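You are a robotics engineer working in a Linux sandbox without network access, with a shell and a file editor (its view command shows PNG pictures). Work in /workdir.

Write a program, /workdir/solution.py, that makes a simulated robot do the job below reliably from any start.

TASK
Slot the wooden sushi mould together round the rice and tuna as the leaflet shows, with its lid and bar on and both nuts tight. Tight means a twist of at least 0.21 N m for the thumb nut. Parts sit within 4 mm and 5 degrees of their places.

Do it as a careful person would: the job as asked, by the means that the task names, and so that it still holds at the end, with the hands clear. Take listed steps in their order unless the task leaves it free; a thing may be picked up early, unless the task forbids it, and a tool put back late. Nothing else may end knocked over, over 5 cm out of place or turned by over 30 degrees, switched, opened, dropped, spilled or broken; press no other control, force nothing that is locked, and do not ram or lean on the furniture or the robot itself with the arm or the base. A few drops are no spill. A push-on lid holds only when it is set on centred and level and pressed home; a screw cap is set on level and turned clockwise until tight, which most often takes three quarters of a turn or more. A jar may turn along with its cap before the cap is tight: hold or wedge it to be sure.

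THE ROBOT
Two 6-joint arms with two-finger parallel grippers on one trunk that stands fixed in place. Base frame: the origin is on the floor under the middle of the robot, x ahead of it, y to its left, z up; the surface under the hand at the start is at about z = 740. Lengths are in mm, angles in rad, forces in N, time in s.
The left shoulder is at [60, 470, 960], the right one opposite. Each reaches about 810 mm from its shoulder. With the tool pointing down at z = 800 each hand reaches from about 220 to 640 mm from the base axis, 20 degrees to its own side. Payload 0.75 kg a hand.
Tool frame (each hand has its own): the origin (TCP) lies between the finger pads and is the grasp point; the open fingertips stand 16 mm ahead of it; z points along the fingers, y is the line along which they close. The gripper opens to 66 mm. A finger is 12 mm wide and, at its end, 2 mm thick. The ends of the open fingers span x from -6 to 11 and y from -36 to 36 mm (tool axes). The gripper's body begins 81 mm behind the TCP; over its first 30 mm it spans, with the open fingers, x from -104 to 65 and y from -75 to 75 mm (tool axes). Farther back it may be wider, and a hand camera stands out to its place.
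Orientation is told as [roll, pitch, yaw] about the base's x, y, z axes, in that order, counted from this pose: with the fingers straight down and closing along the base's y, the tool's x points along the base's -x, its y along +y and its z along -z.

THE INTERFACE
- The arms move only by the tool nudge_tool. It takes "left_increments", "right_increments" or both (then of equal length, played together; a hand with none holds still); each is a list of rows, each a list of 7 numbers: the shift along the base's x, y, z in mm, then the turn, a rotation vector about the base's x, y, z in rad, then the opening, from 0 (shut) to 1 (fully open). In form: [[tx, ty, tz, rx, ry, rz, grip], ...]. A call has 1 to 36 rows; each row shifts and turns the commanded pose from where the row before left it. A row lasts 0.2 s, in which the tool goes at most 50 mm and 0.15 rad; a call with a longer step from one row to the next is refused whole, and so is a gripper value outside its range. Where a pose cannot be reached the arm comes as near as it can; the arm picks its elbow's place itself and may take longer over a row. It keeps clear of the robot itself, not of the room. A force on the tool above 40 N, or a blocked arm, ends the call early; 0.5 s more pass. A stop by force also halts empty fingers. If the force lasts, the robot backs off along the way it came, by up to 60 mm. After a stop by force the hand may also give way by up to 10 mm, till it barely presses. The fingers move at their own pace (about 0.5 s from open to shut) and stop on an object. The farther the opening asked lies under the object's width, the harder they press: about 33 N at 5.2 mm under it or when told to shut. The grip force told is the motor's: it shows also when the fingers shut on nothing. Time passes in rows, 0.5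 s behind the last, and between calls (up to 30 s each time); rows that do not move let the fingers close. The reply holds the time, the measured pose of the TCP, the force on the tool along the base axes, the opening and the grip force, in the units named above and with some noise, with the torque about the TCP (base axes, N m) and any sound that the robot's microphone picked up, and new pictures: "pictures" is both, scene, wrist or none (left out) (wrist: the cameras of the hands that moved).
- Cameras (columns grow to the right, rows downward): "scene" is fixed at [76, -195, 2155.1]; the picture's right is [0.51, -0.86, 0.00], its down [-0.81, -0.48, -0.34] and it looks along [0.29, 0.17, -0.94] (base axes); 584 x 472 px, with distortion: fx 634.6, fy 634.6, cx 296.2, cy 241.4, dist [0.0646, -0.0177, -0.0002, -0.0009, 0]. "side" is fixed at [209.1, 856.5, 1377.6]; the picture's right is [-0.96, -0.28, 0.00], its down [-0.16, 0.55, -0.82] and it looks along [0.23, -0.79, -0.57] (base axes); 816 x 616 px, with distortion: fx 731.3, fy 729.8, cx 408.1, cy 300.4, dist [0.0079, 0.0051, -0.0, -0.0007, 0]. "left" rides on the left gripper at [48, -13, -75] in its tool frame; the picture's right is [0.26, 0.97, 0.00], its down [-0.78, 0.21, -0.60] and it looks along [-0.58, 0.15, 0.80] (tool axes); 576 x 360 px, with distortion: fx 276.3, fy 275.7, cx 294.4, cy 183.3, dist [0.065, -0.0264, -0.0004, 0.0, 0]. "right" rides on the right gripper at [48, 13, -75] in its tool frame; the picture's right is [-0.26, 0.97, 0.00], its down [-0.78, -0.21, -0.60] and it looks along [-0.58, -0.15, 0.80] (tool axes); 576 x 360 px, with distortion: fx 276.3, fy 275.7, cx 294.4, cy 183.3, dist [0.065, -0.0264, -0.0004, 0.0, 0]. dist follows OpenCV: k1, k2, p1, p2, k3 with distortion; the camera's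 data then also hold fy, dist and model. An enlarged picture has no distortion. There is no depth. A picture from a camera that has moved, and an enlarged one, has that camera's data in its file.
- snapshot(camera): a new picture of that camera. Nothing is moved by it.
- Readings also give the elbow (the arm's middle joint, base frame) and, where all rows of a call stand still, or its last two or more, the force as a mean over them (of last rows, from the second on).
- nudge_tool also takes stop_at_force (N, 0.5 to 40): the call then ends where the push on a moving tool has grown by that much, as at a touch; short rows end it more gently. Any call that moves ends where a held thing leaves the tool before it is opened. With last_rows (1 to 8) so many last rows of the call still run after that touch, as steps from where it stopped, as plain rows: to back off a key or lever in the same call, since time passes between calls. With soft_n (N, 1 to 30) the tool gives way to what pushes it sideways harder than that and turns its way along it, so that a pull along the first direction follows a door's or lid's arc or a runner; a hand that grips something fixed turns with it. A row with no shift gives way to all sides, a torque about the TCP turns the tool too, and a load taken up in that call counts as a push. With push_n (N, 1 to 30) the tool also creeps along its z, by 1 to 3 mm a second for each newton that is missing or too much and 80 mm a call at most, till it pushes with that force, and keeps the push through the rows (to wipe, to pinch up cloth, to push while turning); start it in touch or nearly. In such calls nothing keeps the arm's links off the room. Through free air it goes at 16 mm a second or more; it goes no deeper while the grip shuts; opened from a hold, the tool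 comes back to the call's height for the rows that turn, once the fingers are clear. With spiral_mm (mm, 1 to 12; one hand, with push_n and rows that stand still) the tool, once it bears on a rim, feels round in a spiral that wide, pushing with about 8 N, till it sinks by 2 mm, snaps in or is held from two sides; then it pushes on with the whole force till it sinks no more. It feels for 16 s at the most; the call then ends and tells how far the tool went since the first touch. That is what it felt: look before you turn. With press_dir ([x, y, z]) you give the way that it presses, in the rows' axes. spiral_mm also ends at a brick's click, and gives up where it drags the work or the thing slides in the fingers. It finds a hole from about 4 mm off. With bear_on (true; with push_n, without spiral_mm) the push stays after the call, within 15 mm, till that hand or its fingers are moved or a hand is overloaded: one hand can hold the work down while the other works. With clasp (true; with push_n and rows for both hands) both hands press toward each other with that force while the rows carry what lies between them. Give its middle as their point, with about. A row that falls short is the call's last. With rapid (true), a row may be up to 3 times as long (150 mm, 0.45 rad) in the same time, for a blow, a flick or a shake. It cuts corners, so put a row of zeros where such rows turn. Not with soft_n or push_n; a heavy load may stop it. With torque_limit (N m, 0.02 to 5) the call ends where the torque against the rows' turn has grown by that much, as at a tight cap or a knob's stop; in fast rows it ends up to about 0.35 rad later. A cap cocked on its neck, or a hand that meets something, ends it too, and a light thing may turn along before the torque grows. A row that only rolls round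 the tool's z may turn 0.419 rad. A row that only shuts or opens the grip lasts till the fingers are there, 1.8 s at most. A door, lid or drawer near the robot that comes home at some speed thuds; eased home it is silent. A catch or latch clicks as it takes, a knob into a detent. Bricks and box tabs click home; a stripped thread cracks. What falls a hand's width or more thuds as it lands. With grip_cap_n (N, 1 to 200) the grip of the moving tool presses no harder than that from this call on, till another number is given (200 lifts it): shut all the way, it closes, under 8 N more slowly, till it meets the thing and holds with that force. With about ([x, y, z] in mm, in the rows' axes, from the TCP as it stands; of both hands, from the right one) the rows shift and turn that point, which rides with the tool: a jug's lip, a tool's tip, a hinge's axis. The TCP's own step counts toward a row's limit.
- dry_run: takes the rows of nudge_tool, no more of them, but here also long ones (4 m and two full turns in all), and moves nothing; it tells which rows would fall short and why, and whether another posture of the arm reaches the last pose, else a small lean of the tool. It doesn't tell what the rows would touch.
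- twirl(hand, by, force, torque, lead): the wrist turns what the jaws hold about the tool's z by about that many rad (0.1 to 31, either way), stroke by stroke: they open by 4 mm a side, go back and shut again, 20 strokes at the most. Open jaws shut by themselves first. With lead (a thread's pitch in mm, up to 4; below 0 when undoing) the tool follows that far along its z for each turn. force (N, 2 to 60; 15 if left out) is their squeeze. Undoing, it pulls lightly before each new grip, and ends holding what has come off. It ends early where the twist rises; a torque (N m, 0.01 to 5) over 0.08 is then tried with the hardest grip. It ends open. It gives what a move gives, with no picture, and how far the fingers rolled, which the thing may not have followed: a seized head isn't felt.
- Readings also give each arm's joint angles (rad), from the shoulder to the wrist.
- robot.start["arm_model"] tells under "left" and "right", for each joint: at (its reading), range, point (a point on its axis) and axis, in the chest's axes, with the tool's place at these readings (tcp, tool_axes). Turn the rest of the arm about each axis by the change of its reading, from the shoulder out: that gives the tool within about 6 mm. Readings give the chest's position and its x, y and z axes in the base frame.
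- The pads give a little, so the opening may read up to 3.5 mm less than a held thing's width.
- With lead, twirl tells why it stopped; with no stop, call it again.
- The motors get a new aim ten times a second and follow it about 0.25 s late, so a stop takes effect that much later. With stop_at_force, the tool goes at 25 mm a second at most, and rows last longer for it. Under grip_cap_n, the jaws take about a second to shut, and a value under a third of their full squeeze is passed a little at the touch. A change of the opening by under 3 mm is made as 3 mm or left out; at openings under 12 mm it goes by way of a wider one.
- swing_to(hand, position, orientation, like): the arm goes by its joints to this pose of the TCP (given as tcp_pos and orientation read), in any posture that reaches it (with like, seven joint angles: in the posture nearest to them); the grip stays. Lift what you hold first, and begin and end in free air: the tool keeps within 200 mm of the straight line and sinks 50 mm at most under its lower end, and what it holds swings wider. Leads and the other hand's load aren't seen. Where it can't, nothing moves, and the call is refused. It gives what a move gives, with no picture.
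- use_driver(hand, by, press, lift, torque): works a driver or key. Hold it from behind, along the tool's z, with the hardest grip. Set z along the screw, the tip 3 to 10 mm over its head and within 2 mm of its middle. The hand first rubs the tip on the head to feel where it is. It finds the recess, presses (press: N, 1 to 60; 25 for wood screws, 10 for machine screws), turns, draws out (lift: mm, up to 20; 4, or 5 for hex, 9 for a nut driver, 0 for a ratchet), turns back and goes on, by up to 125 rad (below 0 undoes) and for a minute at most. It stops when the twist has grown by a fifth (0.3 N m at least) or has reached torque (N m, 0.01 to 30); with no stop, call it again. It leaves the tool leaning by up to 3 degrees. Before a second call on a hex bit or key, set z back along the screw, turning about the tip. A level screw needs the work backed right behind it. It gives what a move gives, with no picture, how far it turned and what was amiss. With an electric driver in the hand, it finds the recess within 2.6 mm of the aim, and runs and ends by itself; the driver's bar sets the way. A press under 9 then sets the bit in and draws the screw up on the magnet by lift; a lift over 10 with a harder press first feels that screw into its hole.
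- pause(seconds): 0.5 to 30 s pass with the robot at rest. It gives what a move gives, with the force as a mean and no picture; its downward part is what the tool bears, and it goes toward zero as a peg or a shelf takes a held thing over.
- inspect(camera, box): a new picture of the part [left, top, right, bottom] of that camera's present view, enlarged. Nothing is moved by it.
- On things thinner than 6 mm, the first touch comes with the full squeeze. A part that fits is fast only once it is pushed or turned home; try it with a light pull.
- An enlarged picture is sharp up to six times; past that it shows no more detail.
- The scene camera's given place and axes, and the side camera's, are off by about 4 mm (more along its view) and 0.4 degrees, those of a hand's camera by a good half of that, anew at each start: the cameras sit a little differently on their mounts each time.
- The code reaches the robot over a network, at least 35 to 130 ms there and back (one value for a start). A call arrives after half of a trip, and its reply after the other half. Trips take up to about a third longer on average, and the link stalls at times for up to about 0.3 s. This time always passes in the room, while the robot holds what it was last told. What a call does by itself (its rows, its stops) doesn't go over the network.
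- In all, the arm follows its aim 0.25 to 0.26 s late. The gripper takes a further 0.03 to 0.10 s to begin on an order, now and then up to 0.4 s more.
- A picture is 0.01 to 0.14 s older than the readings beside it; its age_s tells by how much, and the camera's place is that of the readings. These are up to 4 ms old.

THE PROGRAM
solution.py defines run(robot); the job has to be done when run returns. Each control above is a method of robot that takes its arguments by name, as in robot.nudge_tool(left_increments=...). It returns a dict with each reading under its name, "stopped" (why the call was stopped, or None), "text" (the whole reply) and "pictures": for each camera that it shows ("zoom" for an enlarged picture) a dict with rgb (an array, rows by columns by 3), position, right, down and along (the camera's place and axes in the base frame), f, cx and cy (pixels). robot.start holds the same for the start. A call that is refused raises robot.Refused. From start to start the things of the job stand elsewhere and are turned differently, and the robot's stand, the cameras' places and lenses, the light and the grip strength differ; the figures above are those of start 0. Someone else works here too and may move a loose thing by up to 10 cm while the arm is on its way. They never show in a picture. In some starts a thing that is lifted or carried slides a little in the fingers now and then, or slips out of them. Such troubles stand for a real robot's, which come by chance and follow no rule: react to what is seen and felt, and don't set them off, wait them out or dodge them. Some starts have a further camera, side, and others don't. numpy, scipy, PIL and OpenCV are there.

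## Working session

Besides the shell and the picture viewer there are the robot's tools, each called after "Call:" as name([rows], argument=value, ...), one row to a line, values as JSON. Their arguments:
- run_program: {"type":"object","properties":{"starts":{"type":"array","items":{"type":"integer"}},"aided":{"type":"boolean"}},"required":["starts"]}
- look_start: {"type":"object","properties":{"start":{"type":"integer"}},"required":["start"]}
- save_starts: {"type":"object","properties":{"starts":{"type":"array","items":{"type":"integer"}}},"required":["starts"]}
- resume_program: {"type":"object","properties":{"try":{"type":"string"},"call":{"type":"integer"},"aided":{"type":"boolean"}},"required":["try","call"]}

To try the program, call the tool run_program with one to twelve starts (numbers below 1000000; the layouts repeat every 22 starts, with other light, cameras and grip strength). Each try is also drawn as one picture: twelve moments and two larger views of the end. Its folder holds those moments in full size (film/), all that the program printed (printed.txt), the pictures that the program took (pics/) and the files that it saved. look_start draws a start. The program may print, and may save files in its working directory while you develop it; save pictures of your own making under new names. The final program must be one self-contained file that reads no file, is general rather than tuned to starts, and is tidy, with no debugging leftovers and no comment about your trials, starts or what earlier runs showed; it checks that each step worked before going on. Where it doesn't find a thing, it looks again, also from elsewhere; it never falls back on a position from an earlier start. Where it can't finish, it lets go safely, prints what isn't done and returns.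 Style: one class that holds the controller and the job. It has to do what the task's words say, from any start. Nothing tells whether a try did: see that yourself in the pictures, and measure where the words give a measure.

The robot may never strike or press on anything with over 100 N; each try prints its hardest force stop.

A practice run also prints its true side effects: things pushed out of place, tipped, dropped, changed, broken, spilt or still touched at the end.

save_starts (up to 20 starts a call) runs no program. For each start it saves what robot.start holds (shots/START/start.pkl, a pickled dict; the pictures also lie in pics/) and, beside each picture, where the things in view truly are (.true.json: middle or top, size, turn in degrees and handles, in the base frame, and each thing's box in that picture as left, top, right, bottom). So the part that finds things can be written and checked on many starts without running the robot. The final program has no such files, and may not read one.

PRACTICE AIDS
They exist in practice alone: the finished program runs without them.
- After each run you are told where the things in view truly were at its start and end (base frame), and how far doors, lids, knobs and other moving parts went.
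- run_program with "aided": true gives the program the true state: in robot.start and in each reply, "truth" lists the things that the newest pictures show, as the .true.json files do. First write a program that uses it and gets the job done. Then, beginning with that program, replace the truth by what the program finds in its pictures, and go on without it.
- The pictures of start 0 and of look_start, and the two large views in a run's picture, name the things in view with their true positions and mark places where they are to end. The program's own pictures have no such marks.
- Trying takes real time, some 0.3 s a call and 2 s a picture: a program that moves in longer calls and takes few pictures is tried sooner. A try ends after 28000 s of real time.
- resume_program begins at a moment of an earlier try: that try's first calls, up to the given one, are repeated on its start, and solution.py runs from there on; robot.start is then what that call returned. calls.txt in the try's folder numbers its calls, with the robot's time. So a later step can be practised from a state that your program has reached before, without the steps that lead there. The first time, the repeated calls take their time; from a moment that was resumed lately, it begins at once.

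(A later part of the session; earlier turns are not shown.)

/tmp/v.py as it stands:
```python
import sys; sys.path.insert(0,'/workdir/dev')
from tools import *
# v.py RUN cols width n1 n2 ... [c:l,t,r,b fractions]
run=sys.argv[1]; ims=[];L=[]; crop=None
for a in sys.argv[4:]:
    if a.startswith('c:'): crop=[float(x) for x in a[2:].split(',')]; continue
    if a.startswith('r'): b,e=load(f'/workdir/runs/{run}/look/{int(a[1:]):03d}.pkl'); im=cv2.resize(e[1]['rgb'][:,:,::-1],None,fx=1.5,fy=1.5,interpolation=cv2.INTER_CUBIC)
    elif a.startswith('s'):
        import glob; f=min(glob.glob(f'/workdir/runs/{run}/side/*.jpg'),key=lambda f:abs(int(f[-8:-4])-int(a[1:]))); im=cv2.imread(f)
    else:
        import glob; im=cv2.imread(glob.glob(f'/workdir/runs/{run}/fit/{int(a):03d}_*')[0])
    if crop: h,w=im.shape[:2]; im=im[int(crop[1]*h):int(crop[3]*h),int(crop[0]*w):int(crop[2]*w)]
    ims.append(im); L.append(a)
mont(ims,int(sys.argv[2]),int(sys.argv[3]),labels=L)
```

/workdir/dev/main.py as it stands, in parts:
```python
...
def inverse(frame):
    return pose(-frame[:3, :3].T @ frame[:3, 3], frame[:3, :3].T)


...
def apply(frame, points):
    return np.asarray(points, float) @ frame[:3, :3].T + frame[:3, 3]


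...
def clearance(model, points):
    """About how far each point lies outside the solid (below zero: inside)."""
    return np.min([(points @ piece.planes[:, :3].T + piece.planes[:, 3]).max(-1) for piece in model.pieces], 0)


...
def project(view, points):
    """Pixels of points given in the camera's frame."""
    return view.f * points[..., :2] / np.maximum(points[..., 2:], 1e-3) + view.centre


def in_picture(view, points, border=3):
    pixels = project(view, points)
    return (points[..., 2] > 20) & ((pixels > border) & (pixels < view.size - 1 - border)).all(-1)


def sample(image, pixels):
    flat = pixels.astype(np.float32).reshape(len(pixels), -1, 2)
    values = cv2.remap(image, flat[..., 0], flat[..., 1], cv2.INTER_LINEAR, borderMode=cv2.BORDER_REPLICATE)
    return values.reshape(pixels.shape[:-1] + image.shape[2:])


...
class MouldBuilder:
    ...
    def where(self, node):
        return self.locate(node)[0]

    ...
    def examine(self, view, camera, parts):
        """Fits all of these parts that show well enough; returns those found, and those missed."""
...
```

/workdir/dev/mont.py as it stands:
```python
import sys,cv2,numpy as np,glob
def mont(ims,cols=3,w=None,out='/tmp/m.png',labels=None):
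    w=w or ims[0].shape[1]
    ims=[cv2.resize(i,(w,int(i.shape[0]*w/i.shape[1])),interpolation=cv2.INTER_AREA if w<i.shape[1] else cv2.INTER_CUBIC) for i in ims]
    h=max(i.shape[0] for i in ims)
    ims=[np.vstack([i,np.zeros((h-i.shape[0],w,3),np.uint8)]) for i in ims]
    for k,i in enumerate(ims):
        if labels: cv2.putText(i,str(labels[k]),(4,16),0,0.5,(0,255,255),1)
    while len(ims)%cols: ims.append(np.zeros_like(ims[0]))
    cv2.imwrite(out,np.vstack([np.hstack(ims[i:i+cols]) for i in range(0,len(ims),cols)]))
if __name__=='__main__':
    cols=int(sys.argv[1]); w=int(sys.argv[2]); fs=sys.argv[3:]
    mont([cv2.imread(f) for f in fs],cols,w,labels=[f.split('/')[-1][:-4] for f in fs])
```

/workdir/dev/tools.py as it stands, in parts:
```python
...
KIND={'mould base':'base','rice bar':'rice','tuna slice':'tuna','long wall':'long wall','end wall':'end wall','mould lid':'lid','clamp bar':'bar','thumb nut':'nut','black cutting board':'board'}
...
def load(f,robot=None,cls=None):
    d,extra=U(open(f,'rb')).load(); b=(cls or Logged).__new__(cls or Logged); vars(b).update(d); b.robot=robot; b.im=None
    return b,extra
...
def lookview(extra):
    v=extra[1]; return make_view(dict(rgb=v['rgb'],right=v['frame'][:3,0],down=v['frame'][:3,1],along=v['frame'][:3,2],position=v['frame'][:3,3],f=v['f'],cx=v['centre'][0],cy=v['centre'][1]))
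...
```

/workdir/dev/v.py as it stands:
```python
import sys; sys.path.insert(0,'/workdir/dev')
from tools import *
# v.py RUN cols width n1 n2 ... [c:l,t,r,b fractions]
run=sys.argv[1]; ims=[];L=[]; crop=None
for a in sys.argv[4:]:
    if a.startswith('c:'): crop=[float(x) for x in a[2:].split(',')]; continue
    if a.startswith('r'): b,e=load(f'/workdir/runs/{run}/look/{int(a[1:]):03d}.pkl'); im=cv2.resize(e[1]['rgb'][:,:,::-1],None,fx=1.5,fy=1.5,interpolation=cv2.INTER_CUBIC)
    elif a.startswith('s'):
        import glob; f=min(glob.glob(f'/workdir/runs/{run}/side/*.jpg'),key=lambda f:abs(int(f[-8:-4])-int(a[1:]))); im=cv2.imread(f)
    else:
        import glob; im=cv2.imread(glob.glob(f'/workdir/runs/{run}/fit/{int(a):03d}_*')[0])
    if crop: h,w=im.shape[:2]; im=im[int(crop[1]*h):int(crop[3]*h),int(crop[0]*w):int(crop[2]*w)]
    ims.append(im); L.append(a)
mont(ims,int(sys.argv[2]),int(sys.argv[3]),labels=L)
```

Call:
run_program(starts=[11,12,13,14,15,16,17,18,19,20,21], aided=true)

```text
start 11: the program ran to its end; ended at 47 s after 26 calls; force stops 0; side effects: none; picture: runs/026_start11/film.png
truly, at the start (base frame, mm): mould base middle [361.0, 35.0, 815.0], turned 5.0 degrees; rice bar middle [367.0, 385.0, 761.0], turned 46.0 degrees; tuna slice middle [500.0, 435.0, 754.0], turned -173.0 degrees; tuna slice middle [503.0, 331.0, 754.0], turned 75.0 degrees; long wall middle [392.0, -210.0, 774.0], turned -90.0 degrees; long wall middle [447.0, -210.0, 774.0], turned -90.0 degrees; end wall middle [507.0, -165.0, 774.0], turned -90.0 degrees; end wall middle [562.0, -165.0, 774.0], turned -90.0 degrees; mould lid middle [640.0, 321.0, 765.0], turned -90.0 degrees; clamp bar middle [567.0, 70.0, 756.0], turned -90.0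 degrees; thumb nut middle [582.0, -323.0, 757.0], turned -104.0 degrees; thumb nut middle [520.0, -358.0, 748.0], turned -39.0 degrees; black cutting board middle [507.0, 70.0, 748.0], turned -90.0 degrees
truly, at the end (base frame, mm): mould base middle [361.0, 35.0, 815.0], turned 5.0 degrees; rice bar middle [367.0, 385.0, 761.0], turned 46.0 degrees; tuna slice middle [500.0, 435.0, 754.0], turned -173.0 degrees; tuna slice middle [503.0, 331.0, 754.0], turned 75.0 degrees; long wall middle [392.0, -210.0, 774.0], turned -90.0 degrees; long wall middle [447.0, -210.0, 774.0], turned -90.0 degrees; end wall middle [507.0, -165.0, 774.0], turned -90.0 degrees; end wall middle [562.0, -165.0, 774.0], turned -90.0 degrees; mould lid middle [640.0, 321.0, 765.0], turned -90.0 degrees; clamp bar middle [567.0, 70.0, 756.0], turned -90.0 degrees; thumb nut middle [582.0, -323.0, 757.0], turned -104.0 degrees; thumb nut middle [520.0, -358.0, 748.0], turned -39.0 degrees

start 12: the program ran to its end; ended at 49 s after 26 calls; force stops 0; side effects: none; picture: runs/026_start12/film.png
truly, at the start (base frame, mm): mould base middle [369.0, 53.0, 815.0], turned -5.0 degrees; rice bar middle [352.0, 425.0, 760.0], turned 32.0 degrees; tuna slice middle [406.0, 276.0, 754.0], turned 94.0 degrees; tuna slice middle [556.0, 486.0, 752.0], turned 126.0 degrees; long wall middle [392.0, -210.0, 774.0], turned -90.0 degrees; long wall middle [447.0, -210.0, 774.0], turned -90.0 degrees; end wall middle [507.0, -165.0, 774.0], turned -90.0 degrees; end wall middle [562.0, -165.0, 774.0], turned -90.0 degrees; mould lid middle [571.0, 334.0, 765.0], turned 103.0 degrees; clamp bar middle [567.0, 70.0, 756.0], turned -90.0 degrees; thumb nut middle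 [543.0, -358.0, 748.0], turned 133.0 degrees; thumb nut middle [650.0, -166.0, 757.0], turned -88.0 degrees; black cutting board middle [507.0, 70.0, 748.0], turned -90.0 degrees
truly, at the end (base frame, mm): mould base middle [369.0, 53.0, 815.0], turned -5.0 degrees; rice bar middle [352.0, 425.0, 760.0], turned 32.0 degrees; tuna slice middle [406.0, 276.0, 754.0], turned 94.0 degrees; tuna slice middle [556.0, 486.0, 752.0], turned 126.0 degrees; long wall middle [392.0, -210.0, 774.0], turned -90.0 degrees; long wall middle [447.0, -210.0, 774.0], turned -90.0 degrees; end wall middle [507.0, -165.0, 774.0], turned -90.0 degrees; end wall middle [562.0, -165.0, 774.0], turned -90.0 degrees; mould lid middle [571.0, 334.0, 765.0], turned 103.0 degrees; clamp bar middle [567.0, 70.0, 756.0], turned -90.0 degrees; thumb nut middle [543.0, -358.0, 748.0], turned 133.0 degrees; thumb nut middle [650.0, -166.0, 757.0], turned -88.0 degrees

start 13: the program ran to its end; ended at 46 s after 26 calls; force stops 0; side effects: none; picture: runs/026_start13/film.png
truly, at the start (base frame, mm): mould base middle [435.0, 14.0, 815.0], turned -90.0 degrees; rice bar middle [350.0, 334.0, 760.0], turned 14.0 degrees; tuna slice middle [527.0, 217.0, 754.0], turned 15.0 degrees; tuna slice middle [405.0, 232.0, 754.0], turned 156.0 degrees; long wall middle [392.0, -260.0, 774.0], turned -90.0 degrees; long wall middle [447.0, -260.0, 774.0], turned -90.0 degrees; end wall middle [507.0, -215.0, 774.0], turned -90.0 degrees; end wall middle [562.0, -215.0, 774.0], turned -90.0 degrees; mould lid middle [634.0, 315.0, 765.0], turned 176.0 degrees; clamp bar middle [567.0, 20.0, 756.0], turned -90.0 degrees; thumb nut middle [646.0, -319.0, 757.0], turned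 10.0 degrees; thumb nut middle [622.0, -369.0, 757.0], turned 176.0 degrees; black cutting board middle [507.0, 20.0, 748.0], turned -90.0 degrees
truly, at the end (base frame, mm): mould base middle [435.0, 14.0, 815.0], turned -90.0 degrees; rice bar middle [350.0, 334.0, 760.0], turned 14.0 degrees; tuna slice middle [527.0, 217.0, 754.0], turned 15.0 degrees; tuna slice middle [405.0, 232.0, 754.0], turned 156.0 degrees; long wall middle [392.0, -260.0, 774.0], turned -90.0 degrees; long wall middle [447.0, -260.0, 774.0], turned -90.0 degrees; end wall middle [507.0, -215.0, 774.0], turned -90.0 degrees; end wall middle [562.0, -215.0, 774.0], turned -90.0 degrees; mould lid middle [634.0, 315.0, 765.0], turned 176.0 degrees; clamp bar middle [567.0, 20.0, 756.0], turned -90.0 degrees; thumb nut middle [646.0, -319.0, 757.0], turned 10.0 degrees; thumb nut middle [622.0, -369.0, 757.0], turned 176.0 degrees

start 14: the program ran to its end; ended at 48 s after 26 calls; force stops 0; side effects: none; picture: runs/026_start14/film.png
truly, at the start (base frame, mm): mould base middle [397.0, 149.0, 814.0], turned 97.0 degrees; rice bar middle [373.0, 428.0, 752.0], turned 84.0 degrees; tuna slice middle [541.0, 459.0, 754.0], turned -89.0 degrees; tuna slice middle [556.0, 339.0, 754.0], turned 86.0 degrees; long wall middle [449.0, -157.0, 774.0], turned -89.0 degrees; long wall middle [504.0, -156.0, 774.0], turned -89.0 degrees; end wall middle [563.0, -110.0, 774.0], turned -89.0 degrees; end wall middle [618.0, -109.0, 774.0], turned -89.0 degrees; mould lid middle [624.0, 436.0, 765.0], turned -86.0 degrees; clamp bar middle [696.0, 267.0, 756.0], turned -87.0 degrees; thumb nut middle [618.0, -267.0, 757.0], turned 142.0 degrees; thumb nut middle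 [552.0, -313.0, 748.0], turned -18.0 degrees; black cutting board middle [560.0, 125.0, 748.0], turned -89.0 degrees
truly, at the end (base frame, mm): mould base middle [397.0, 149.0, 814.0], turned 97.0 degrees; rice bar middle [373.0, 428.0, 752.0], turned 84.0 degrees; tuna slice middle [541.0, 459.0, 754.0], turned -89.0 degrees; tuna slice middle [556.0, 339.0, 754.0], turned 86.0 degrees; long wall middle [449.0, -157.0, 774.0], turned -89.0 degrees; long wall middle [504.0, -156.0, 774.0], turned -89.0 degrees; end wall middle [563.0, -110.0, 774.0], turned -89.0 degrees; end wall middle [618.0, -109.0, 774.0], turned -89.0 degrees; mould lid middle [624.0, 436.0, 765.0], turned -86.0 degrees; clamp bar middle [696.0, 267.0, 756.0], turned -87.0 degrees; thumb nut middle [618.0, -267.0, 757.0], turned 142.0 degrees; thumb nut middle [552.0, -313.0, 748.0], turned -18.0 degrees

start 15: the program ran to its end; ended at 48 s after 26 calls; force stops 0; side effects: none; picture: runs/026_start15/film.png
truly, at the start (base frame, mm): mould base middle [452.0, 20.0, 815.0], turned -90.0 degrees; rice bar middle [362.0, 354.0, 761.0], turned 153.0 degrees; tuna slice middle [494.0, 409.0, 754.0], turned 124.0 degrees; tuna slice middle [518.0, 295.0, 754.0], turned -15.0 degrees; long wall middle [392.0, -260.0, 774.0], turned -90.0 degrees; long wall middle [447.0, -260.0, 774.0], turned -90.0 degrees; end wall middle [507.0, -215.0, 774.0], turned -90.0 degrees; end wall middle [562.0, -215.0, 774.0], turned -90.0 degrees; mould lid middle [624.0, 254.0, 765.0], turned -84.0 degrees; clamp bar middle [614.0, -72.0, 756.0], turned -91.0 degrees; thumb nut middle [529.0, -332.0, 757.0], turned 42.0 degrees; thumb nut middle [628.0, -259.0, 757.0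], turned 69.0 degrees; black cutting board middle [507.0, 20.0, 748.0], turned -90.0 degrees
truly, at the end (base frame, mm): mould base middle [452.0, 20.0, 815.0], turned -90.0 degrees; rice bar middle [362.0, 354.0, 761.0], turned 153.0 degrees; tuna slice middle [494.0, 409.0, 754.0], turned 124.0 degrees; tuna slice middle [518.0, 295.0, 754.0], turned -15.0 degrees; long wall middle [392.0, -260.0, 774.0], turned -90.0 degrees; long wall middle [447.0, -260.0, 774.0], turned -90.0 degrees; end wall middle [507.0, -215.0, 774.0], turned -90.0 degrees; end wall middle [562.0, -215.0, 774.0], turned -90.0 degrees; mould lid middle [624.0, 254.0, 765.0], turned -84.0 degrees; clamp bar middle [614.0, -72.0, 756.0], turned -91.0 degrees; thumb nut middle [529.0, -332.0, 757.0], turned 42.0 degrees; thumb nut middle [628.0, -259.0, 757.0], turned 69.0 degrees

start 16: the program ran to its end; ended at 47 s after 26 calls; force stops 0; side effects: none; picture: runs/026_start16/film.png
truly, at the start (base frame, mm): mould base middle [370.0, 75.0, 815.0], turned 20.0 degrees; rice bar middle [350.0, 349.0, 760.0], turned -54.0 degrees; tuna slice middle [535.0, 423.0, 754.0], turned 108.0 degrees; tuna slice middle [492.0, 296.0, 754.0], turned -90.0 degrees; long wall middle [392.0, -210.0, 774.0], turned -90.0 degrees; long wall middle [447.0, -210.0, 774.0], turned -90.0 degrees; end wall middle [507.0, -165.0, 774.0], turned -90.0 degrees; end wall middle [562.0, -165.0, 774.0], turned -90.0 degrees; mould lid middle [631.0, 388.0, 765.0], turned -89.0 degrees; clamp bar middle [573.0, 133.0, 756.0], turned -91.0 degrees; thumb nut middle [607.0, -215.0, 757.0], turned -140.0 degrees; thumb nut middle [593.0, -304.0, 757.0], turned -106.0 degrees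; black cutting board middle [507.0, 70.0, 748.0], turned -90.0 degrees
truly, at the end (base frame, mm): mould base middle [370.0, 75.0, 815.0], turned 20.0 degrees; rice bar middle [350.0, 349.0, 760.0], turned -54.0 degrees; tuna slice middle [535.0, 423.0, 754.0], turned 108.0 degrees; tuna slice middle [492.0, 296.0, 754.0], turned -90.0 degrees; long wall middle [392.0, -210.0, 774.0], turned -90.0 degrees; long wall middle [447.0, -210.0, 774.0], turned -90.0 degrees; end wall middle [507.0, -165.0, 774.0], turned -90.0 degrees; end wall middle [562.0, -165.0, 774.0], turned -90.0 degrees; mould lid middle [631.0, 388.0, 765.0], turned -89.0 degrees; clamp bar middle [573.0, 133.0, 756.0], turned -91.0 degrees; thumb nut middle [607.0, -215.0, 757.0], turned -140.0 degrees; thumb nut middle [593.0, -304.0, 757.0], turned -106.0 degrees

start 17: the program ran to its end; ended at 47 s after 26 calls; force stops 0; side effects: none; picture: runs/026_start17/film.png
truly, at the start (base frame, mm): mould base middle [373.0, 47.0, 815.0], turned 6.0 degrees; rice bar middle [413.0, 457.0, 761.0], turned -21.0 degrees; tuna slice middle [542.0, 471.0, 754.0], turned 94.0 degrees; tuna slice middle [493.0, 322.0, 754.0], turned -90.0 degrees; long wall middle [391.0, -183.0, 774.0], turned -90.0 degrees; long wall middle [446.0, -184.0, 774.0], turned -90.0 degrees; end wall middle [506.0, -139.0, 774.0], turned -90.0 degrees; end wall middle [561.0, -139.0, 774.0], turned -90.0 degrees; mould lid middle [665.0, 476.0, 764.0], turned 88.0 degrees; clamp bar middle [567.0, 96.0, 756.0], turned -90.0 degrees; thumb nut middle [634.0, -285.0, 757.0], turned 158.0 degrees; thumb nut middle [656.0, -190.0, 757.0], turned 130.0 degrees; black cutting board middle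 [507.0, 96.0, 748.0], turned -90.0 degrees
truly, at the end (base frame, mm): mould base middle [373.0, 47.0, 815.0], turned 6.0 degrees; rice bar middle [413.0, 457.0, 761.0], turned -21.0 degrees; tuna slice middle [542.0, 471.0, 754.0], turned 94.0 degrees; tuna slice middle [493.0, 322.0, 754.0], turned -90.0 degrees; long wall middle [391.0, -183.0, 774.0], turned -90.0 degrees; long wall middle [446.0, -184.0, 774.0], turned -90.0 degrees; end wall middle [506.0, -139.0, 774.0], turned -90.0 degrees; end wall middle [561.0, -139.0, 774.0], turned -90.0 degrees; mould lid middle [665.0, 476.0, 764.0], turned 88.0 degrees; clamp bar middle [567.0, 96.0, 756.0], turned -90.0 degrees; thumb nut middle [634.0, -285.0, 757.0], turned 158.0 degrees; thumb nut middle [656.0, -190.0, 757.0], turned 130.0 degrees

start 18: the program ran to its end; ended at 47 s after 26 calls; force stops 0; side effects: none; picture: runs/026_start18/film.png
truly, at the start (base frame, mm): mould base middle [444.0, 56.0, 815.0], turned -92.0 degrees; rice bar middle [367.0, 369.0, 761.0], turned -141.0 degrees; tuna slice middle [519.0, 462.0, 753.0], turned -103.0 degrees; tuna slice middle [491.0, 280.0, 754.0], turned -92.0 degrees; long wall middle [375.0, -222.0, 774.0], turned -92.0 degrees; long wall middle [430.0, -224.0, 774.0], turned -92.0 degrees; end wall middle [491.0, -181.0, 774.0], turned -92.0 degrees; end wall middle [546.0, -183.0, 774.0], turned -92.0 degrees; mould lid middle [583.0, 331.0, 765.0], turned -92.0 degrees; clamp bar middle [587.0, 91.0, 756.0], turned -100.0 degrees; thumb nut middle [627.0, -212.0, 757.0], turned 4.0 degrees; thumb nut middle [600.0, -295.0, 757.0], turned 18.0 degrees; black cutting board middle [499.0, 54.0, 748.0], turned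 -92.0 degrees
truly, at the end (base frame, mm): mould base middle [444.0, 56.0, 815.0], turned -92.0 degrees; rice bar middle [367.0, 369.0, 761.0], turned -141.0 degrees; tuna slice middle [519.0, 462.0, 753.0], turned -103.0 degrees; tuna slice middle [491.0, 280.0, 754.0], turned -92.0 degrees; long wall middle [375.0, -222.0, 774.0], turned -92.0 degrees; long wall middle [430.0, -224.0, 774.0], turned -92.0 degrees; end wall middle [491.0, -181.0, 774.0], turned -92.0 degrees; end wall middle [546.0, -183.0, 774.0], turned -92.0 degrees; mould lid middle [583.0, 331.0, 765.0], turned -92.0 degrees; clamp bar middle [587.0, 91.0, 756.0], turned -100.0 degrees; thumb nut middle [627.0, -212.0, 757.0], turned 4.0 degrees; thumb nut middle [600.0, -295.0, 757.0], turned 18.0 degrees

start 19: the program ran to its end; ended at 46 s after 26 calls; force stops 0; side effects: none; picture: runs/026_start19/film.png
truly, at the start (base frame, mm): mould base middle [452.0, 70.0, 815.0], turned -90.0 degrees; rice bar middle [342.0, 352.0, 760.0], turned -11.0 degrees; tuna slice middle [670.0, 344.0, 752.0], turned -51.0 degrees; tuna slice middle [408.0, 265.0, 754.0], turned -162.0 degrees; long wall middle [392.0, -210.0, 774.0], turned -90.0 degrees; long wall middle [447.0, -210.0, 774.0], turned -90.0 degrees; end wall middle [507.0, -165.0, 774.0], turned -90.0 degrees; end wall middle [562.0, -165.0, 774.0], turned -90.0 degrees; mould lid middle [534.0, 447.0, 765.0], turned 27.0 degrees; clamp bar middle [605.0, 43.0, 756.0], turned 112.0 degrees; thumb nut middle [641.0, -299.0, 757.0], turned -74.0 degrees; thumb nut middle [639.0, -166.0, 757.0], turned 84.0 degrees; black cutting board middle [507.0, 70.0, 748.0], turned -90.0 degrees
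truly, at the end (base frame, mm): mould base middle [452.0, 70.0, 815.0], turned -90.0 degrees; rice bar middle [342.0, 352.0, 760.0], turned -11.0 degrees; tuna slice middle [670.0, 344.0, 752.0], turned -51.0 degrees; tuna slice middle [408.0, 265.0, 754.0], turned -162.0 degrees; long wall middle [392.0, -210.0, 774.0], turned -90.0 degrees; long wall middle [447.0, -210.0, 774.0], turned -90.0 degrees; end wall middle [507.0, -165.0, 774.0], turned -90.0 degrees; end wall middle [562.0, -165.0, 774.0], turned -90.0 degrees; mould lid middle [534.0, 447.0, 765.0], turned 27.0 degrees; clamp bar middle [605.0, 43.0, 756.0], turned 112.0 degrees; thumb nut middle [641.0, -299.0, 757.0], turned -74.0 degrees; thumb nut middle [639.0, -166.0, 757.0], turned 84.0 degrees

start 20: the program ran to its end; ended at 48 s after 26 calls; force stops 0; side effects: none; picture: runs/026_start20/film.png
truly, at the start (base frame, mm): mould base middle [341.0, 135.0, 814.0], turned -72.0 degrees; rice bar middle [352.0, 476.0, 759.0], turned 57.0 degrees; tuna slice middle [516.0, 496.0, 751.0], turned -45.0 degrees; tuna slice middle [492.0, 296.0, 754.0], turned -90.0 degrees; long wall middle [392.0, -210.0, 774.0], turned -90.0 degrees; long wall middle [447.0, -210.0, 774.0], turned -90.0 degrees; end wall middle [507.0, -165.0, 774.0], turned -90.0 degrees; end wall middle [562.0, -165.0, 774.0], turned -90.0 degrees; mould lid middle [646.0, 416.0, 765.0], turned -50.0 degrees; clamp bar middle [567.0, 70.0, 756.0], turned -90.0 degrees; thumb nut middle [637.0, -166.0, 757.0], turned 75.0 degrees; thumb nut middle [514.0, -21.0, 757.0], turned 19.0 degrees; black cutting board middle [507.0, 70.0, 748.0], turned -90.0 degrees
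truly, at the end (base frame, mm): mould base middle [341.0, 135.0, 814.0], turned -72.0 degrees; rice bar middle [352.0, 476.0, 759.0], turned 57.0 degrees; tuna slice middle [516.0, 496.0, 751.0], turned -45.0 degrees; tuna slice middle [492.0, 296.0, 754.0], turned -90.0 degrees; long wall middle [392.0, -210.0, 774.0], turned -90.0 degrees; long wall middle [447.0, -210.0, 774.0], turned -90.0 degrees; end wall middle [507.0, -165.0, 774.0], turned -90.0 degrees; end wall middle [562.0, -165.0, 774.0], turned -90.0 degrees; mould lid middle [646.0, 416.0, 765.0], turned -50.0 degrees; clamp bar middle [567.0, 70.0, 756.0], turned -90.0 degrees; thumb nut middle [637.0, -166.0, 757.0], turned 75.0 degrees; thumb nut middle [514.0, -21.0, 757.0], turned 19.0 degrees

start 21: the program ran to its end; ended at 46 s after 26 calls; force stops 0; side effects: none; picture: runs/026_start21/film.png
truly, at the start (base frame, mm): mould base middle [442.0, 17.0, 815.0], turned 176.0 degrees; rice bar middle [368.0, 348.0, 757.0], turned 111.0 degrees; tuna slice middle [488.0, 270.0, 754.0], turned 67.0 degrees; tuna slice middle [598.0, 312.0, 754.0], turned -178.0 degrees; long wall middle [445.0, -220.0, 774.0], turned -90.0 degrees; long wall middle [500.0, -219.0, 774.0], turned -90.0 degrees; end wall middle [559.0, -174.0, 774.0], turned -90.0 degrees; end wall middle [614.0, -174.0, 774.0], turned -90.0 degrees; mould lid middle [646.0, 447.0, 765.0], turned -125.0 degrees; clamp bar middle [618.0, 61.0, 756.0], turned -90.0 degrees; thumb nut middle [702.0, -297.0, 757.0], turned 130.0 degrees; thumb nut middle [584.0, -274.0, 757.0], turned 142.0 degrees; black cutting board middle [558.0, 61.0, 748.0], turned -90.0 degrees
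truly, at the end (base frame, mm): mould base middle [442.0, 17.0, 815.0], turned 176.0 degrees; rice bar middle [368.0, 348.0, 757.0], turned 111.0 degrees; tuna slice middle [488.0, 270.0, 754.0], turned 67.0 degrees; tuna slice middle [598.0, 312.0, 754.0], turned -178.0 degrees; long wall middle [445.0, -220.0, 774.0], turned -90.0 degrees; long wall middle [500.0, -219.0, 774.0], turned -90.0 degrees; end wall middle [559.0, -174.0, 774.0], turned -90.0 degrees; end wall middle [614.0, -174.0, 774.0], turned -90.0 degrees; mould lid middle [646.0, 447.0, 765.0], turned -125.0 degrees; clamp bar middle [618.0, 61.0, 756.0], turned -90.0 degrees; thumb nut middle [702.0, -297.0, 757.0], turned 130.0 degrees; thumb nut middle [584.0, -274.0, 757.0], turned 142.0 degrees
```

```bash
cd /workdir; cat > dev/data.py <<'E'
import sys; sys.path.insert(0,'/workdir/dev')
from tools import *
import glob
def rundir(s): return sorted(glob.glob(f'/workdir/runs/02[56]_start{s}'))[-1]
def shot(s,n):
    b,e=load(f'{rundir(s)}/look/{n:03d}.pkl'); b.quiet=True; return b,e[0],lookview(e)
def truth(s): return pickle.load(open(f'{rundir(s)}/truth.pkl','rb'))
E
python - <<'E'
import sys; sys.path.insert(0,'dev')
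from data import *
ims=[];L=[]
for s in range(22):
    T,seen=truth(s); n=lambda T:sum(t['name'] in KIND for t in T)
    b,c,v=shot(s,2); print(s,n(T),n(seen),v.size,round(v.f),round(shot(s,3)[2].f),[(KIND[t['name']],t['tilt']) for t in T if t['name'] in KIND and t['tilt']>1])
    if s>=10: ims.append(v.rgb[:,:,::-1]); L.append(s)
mont(ims,3,530,labels=L)
E
```

```text
0 13 12 [584 475] 652 1054 [('rice', 7)]
1 13 12 [584 475] 497 1039 [('nut', 28)]
2 13 12 [584 475] 666 1130 [('base', 4), ('tuna', 11), ('nut', 90)]
3 13 12 [584 475] 583 798 [('base', 3), ('rice', 8)]
4 13 12 [584 475] 563 905 []
5 13 12 [584 475] 496 821 []
6 13 12 [584 475] 575 1039 [('rice', 6), ('tuna', 16)]
7 13 12 [584 475] 475 930 []
8 13 12 [584 475] 572 918 []
9 13 12 [584 475] 478 973 [('tuna', 15), ('nut', 30)]
10 13 12 [584 475] 585 1078 [('rice', 6), ('tuna', 12), ('tuna', 10)]
11 13 12 [584 475] 595 826 []
12 13 12 [584 475] 669 1063 [('rice', 6), ('tuna', 9)]
13 13 12 [584 475] 567 927 [('rice', 6)]
14 13 12 [584 475] 598 1071 [('base', 6)]
15 13 12 [584 475] 600 926 []
16 13 12 [584 475] 667 1110 [('rice', 8)]
17 13 12 [584 475] 719 1228 [('lid', 21)]
18 13 12 [584 475] 553 897 [('tuna', 11)]
19 13 12 [584 475] 552 955 [('rice', 6), ('tuna', 10)]
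20 13 12 [584 475] 461 930 [('base', 4), ('rice', 20), ('tuna', 8)]
21 13 12 [584 475] 616 856 [('rice', 6)]
```

View /tmp/m.png

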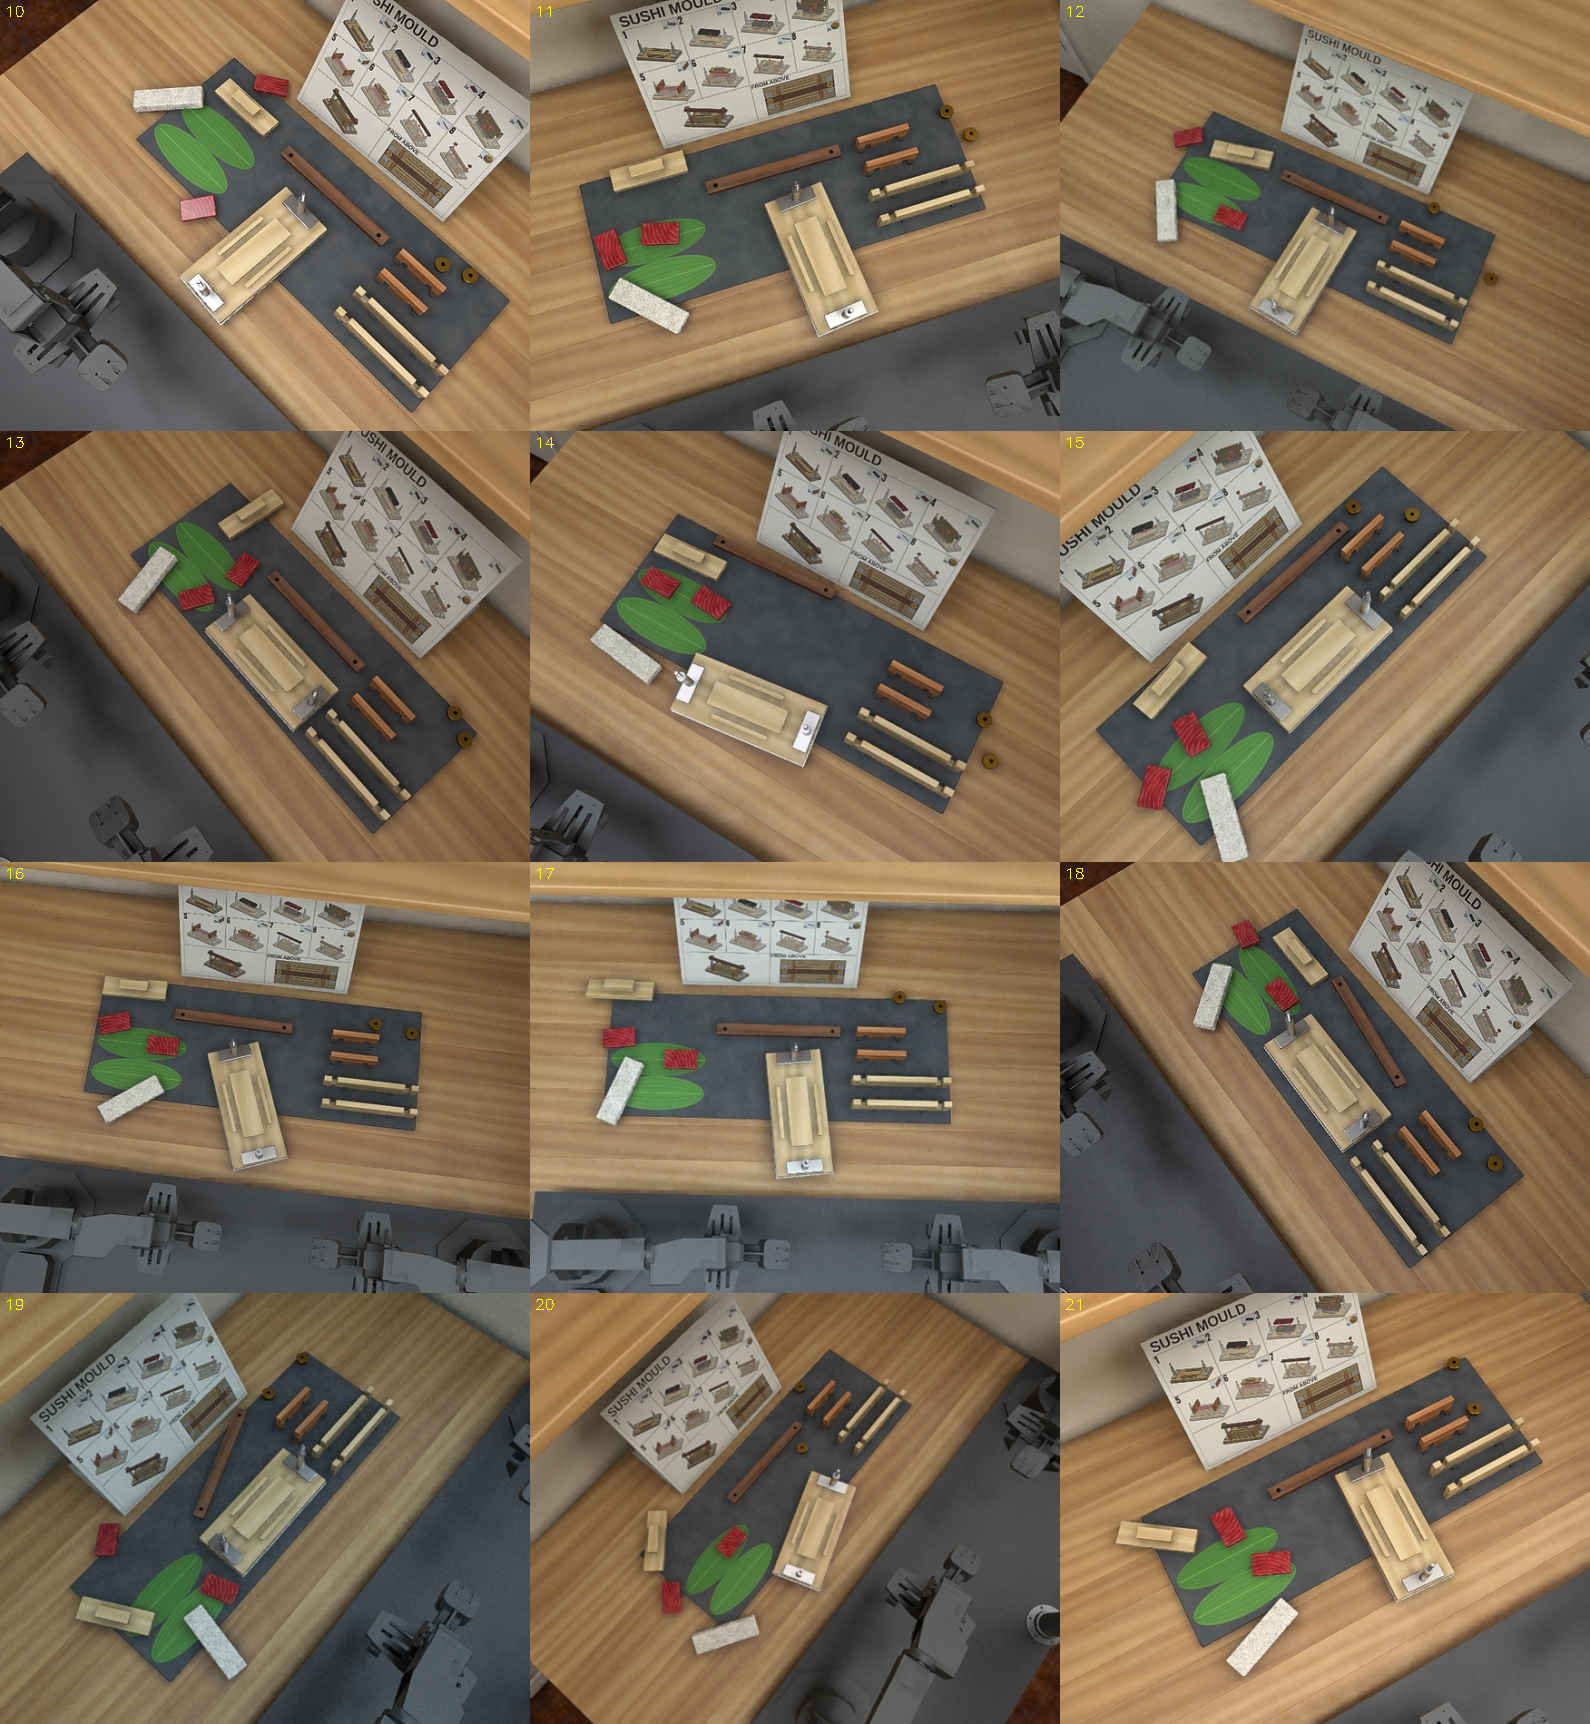

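```bash
cd /workdir; cat > dev/col.py <<'E'
from data import *
np.set_printoptions(precision=2)
TOP={'base':20,'rice':24,'tuna':11,'long wall':50,'end wall':50,'lid':14,'bar':14,'nut':16,'board':9}
R={}
for s in range(22):
    b,_=load(f'{rundir(s)}/state/end.pkl')
    for n in (3,4,5,8,9,10,12,13,14):
        bb,c,v=shot(s,n)
        if n>6:
            cam=[a.camera for a in bb.arms if a.name==c][0]; bb.examine(v,cam,bb.parts); F=bb.where(cam); src=bb
        else: F=b.where(b.scene); src=b
        def col(P):
            p=apply(inverse(F),P); ok=in_picture(v,p)
            if ok.mean()<.1: return None
            return sample(v.image,project(v,p[ok]))
        g=np.mgrid[200:660:8,-600:600:8].reshape(2,-1).T; g=np.c_[g,np.full(len(g),740)]
        off=clearance(MODELS['board'],apply(inverse(src.where(src.board)),g+Z*4))>15
        t=col(g[off])
        if t is None: continue
        t=np.median(t,0); R.setdefault(('table','s' if n<6 else 'h'),[]).append(t)
        for p in src.parts:
            m=p.model; u=np.mgrid[-1:1:9j,-1:1:5j].reshape(2,-1).T*m.size[:2]*.35
            if p.name=='nut': u=np.array([[np.cos(a),np.sin(a)] for a in range(12)])*10
            P=apply(src.where(p),np.c_[u,np.full(len(u),TOP[p.name])]); 
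            if not in_picture(v,apply(inverse(F),P)).all() and p.name!='board': continue
            x=col(P)
            if x is not None: R.setdefault((p.name,'s' if n<6 else 'h'),[]).append(np.median(x,0)-t)
for k,v in sorted(R.items()):
    v=np.array(v); print(k,len(v),np.median(v,0),np.percentile(v,3,0),np.percentile(v,97,0))
E
cd dev; time python col.py
```

```text
('bar', 'h') 102 [-1.28 -0.04 -0.17] [-1.99 -0.2  -0.47] [0.94 0.29 0.42]
('bar', 's') 42 [-0.64  0.1  -0.01] [-0.74  0.07 -0.05] [-0.51  0.13  0.03]
('base', 'h') 65 [ 0.35 -0.08 -0.08] [-0.6  -0.13 -0.26] [1.94 0.06 0.29]
('base', 's') 46 [ 0.4  -0.11 -0.1 ] [ 0.33 -0.12 -0.14] [ 0.52 -0.08 -0.05]
('board', 'h') 119 [-0.78 -0.15 -0.31] [-1.73 -0.18 -0.42] [0.91 0.03 0.22]
('board', 's') 66 [-0.7  -0.24 -0.28] [-0.8  -0.27 -0.56] [-0.19 -0.09 -0.07]
('end wall', 'h') 213 [-0.11  0.12  0.11] [-2.19 -0.18 -0.43] [1.54 0.35 0.61]
('end wall', 's') 92 [-0.1   0.15  0.18] [-0.23  0.13  0.13] [0.03 0.17 0.22]
('lid', 'h') 52 [ 0.33 -0.07 -0.04] [-2.16 -0.15 -0.34] [1.75 0.09 0.34]
('lid', 's') 26 [ 0.23 -0.08 -0.04] [ 0.1  -0.1  -0.07] [ 0.33 -0.07 -0.01]
('long wall', 'h') 173 [ 0.58 -0.1  -0.14] [-1.58 -0.16 -0.32] [2.09 0.01 0.14]
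('long wall', 's') 80 [ 0.55 -0.12 -0.14] [ 0.38 -0.14 -0.2 ] [ 0.72 -0.1  -0.09]
('nut', 'h') 179 [-0.64  0.07  0.72] [-2.13 -0.16 -0.37] [0.87 0.25 1.23]
('nut', 's') 83 [-1.11  0.08  0.78] [-1.26  0.05  0.73] [-0.54  0.11  0.86]
('rice', 'h') 51 [ 0.61 -0.19 -0.39] [-0.58 -0.21 -0.43] [ 0.75 -0.04 -0.04]
('rice', 's') 29 [ 0.7  -0.22 -0.42] [ 0.62 -0.23 -0.45] [ 0.79 -0.2  -0.38]
('table', 'h') 119 [8.45 0.19 0.45] [6.91 0.03 0.07] [8.95 0.28 0.62]
('table', 's') 66 [8.69 0.22 0.49] [8.41 0.15 0.36] [8.91 0.27 0.56]
('tuna', 'h') 128 [-0.54  0.65 -0.01] [-2.22 -0.19 -0.45] [1.01 0.87 0.39]
('tuna', 's') 80 [-0.8   0.83  0.05] [-0.93  0.73 -0.01] [-0.65  0.88  0.09]
real	0m25.179s
user	0m48.983s
sys	0m0.647s
```

```bash
cd /workdir; python dev/v.py 026_start19 3 530 8 9 10 12 13 14 && cp /tmp/m.png /tmp/a.png && python dev/v.py 025_start2 3 530 8 9 10 12 13 14 && python -c "
import cv2,numpy as np; cv2.imwrite('/tmp/m.png',np.vstack([cv2.imread('/tmp/a.png'),cv2.imread('/tmp/m.png')]))"
```

```text
(no output)
```

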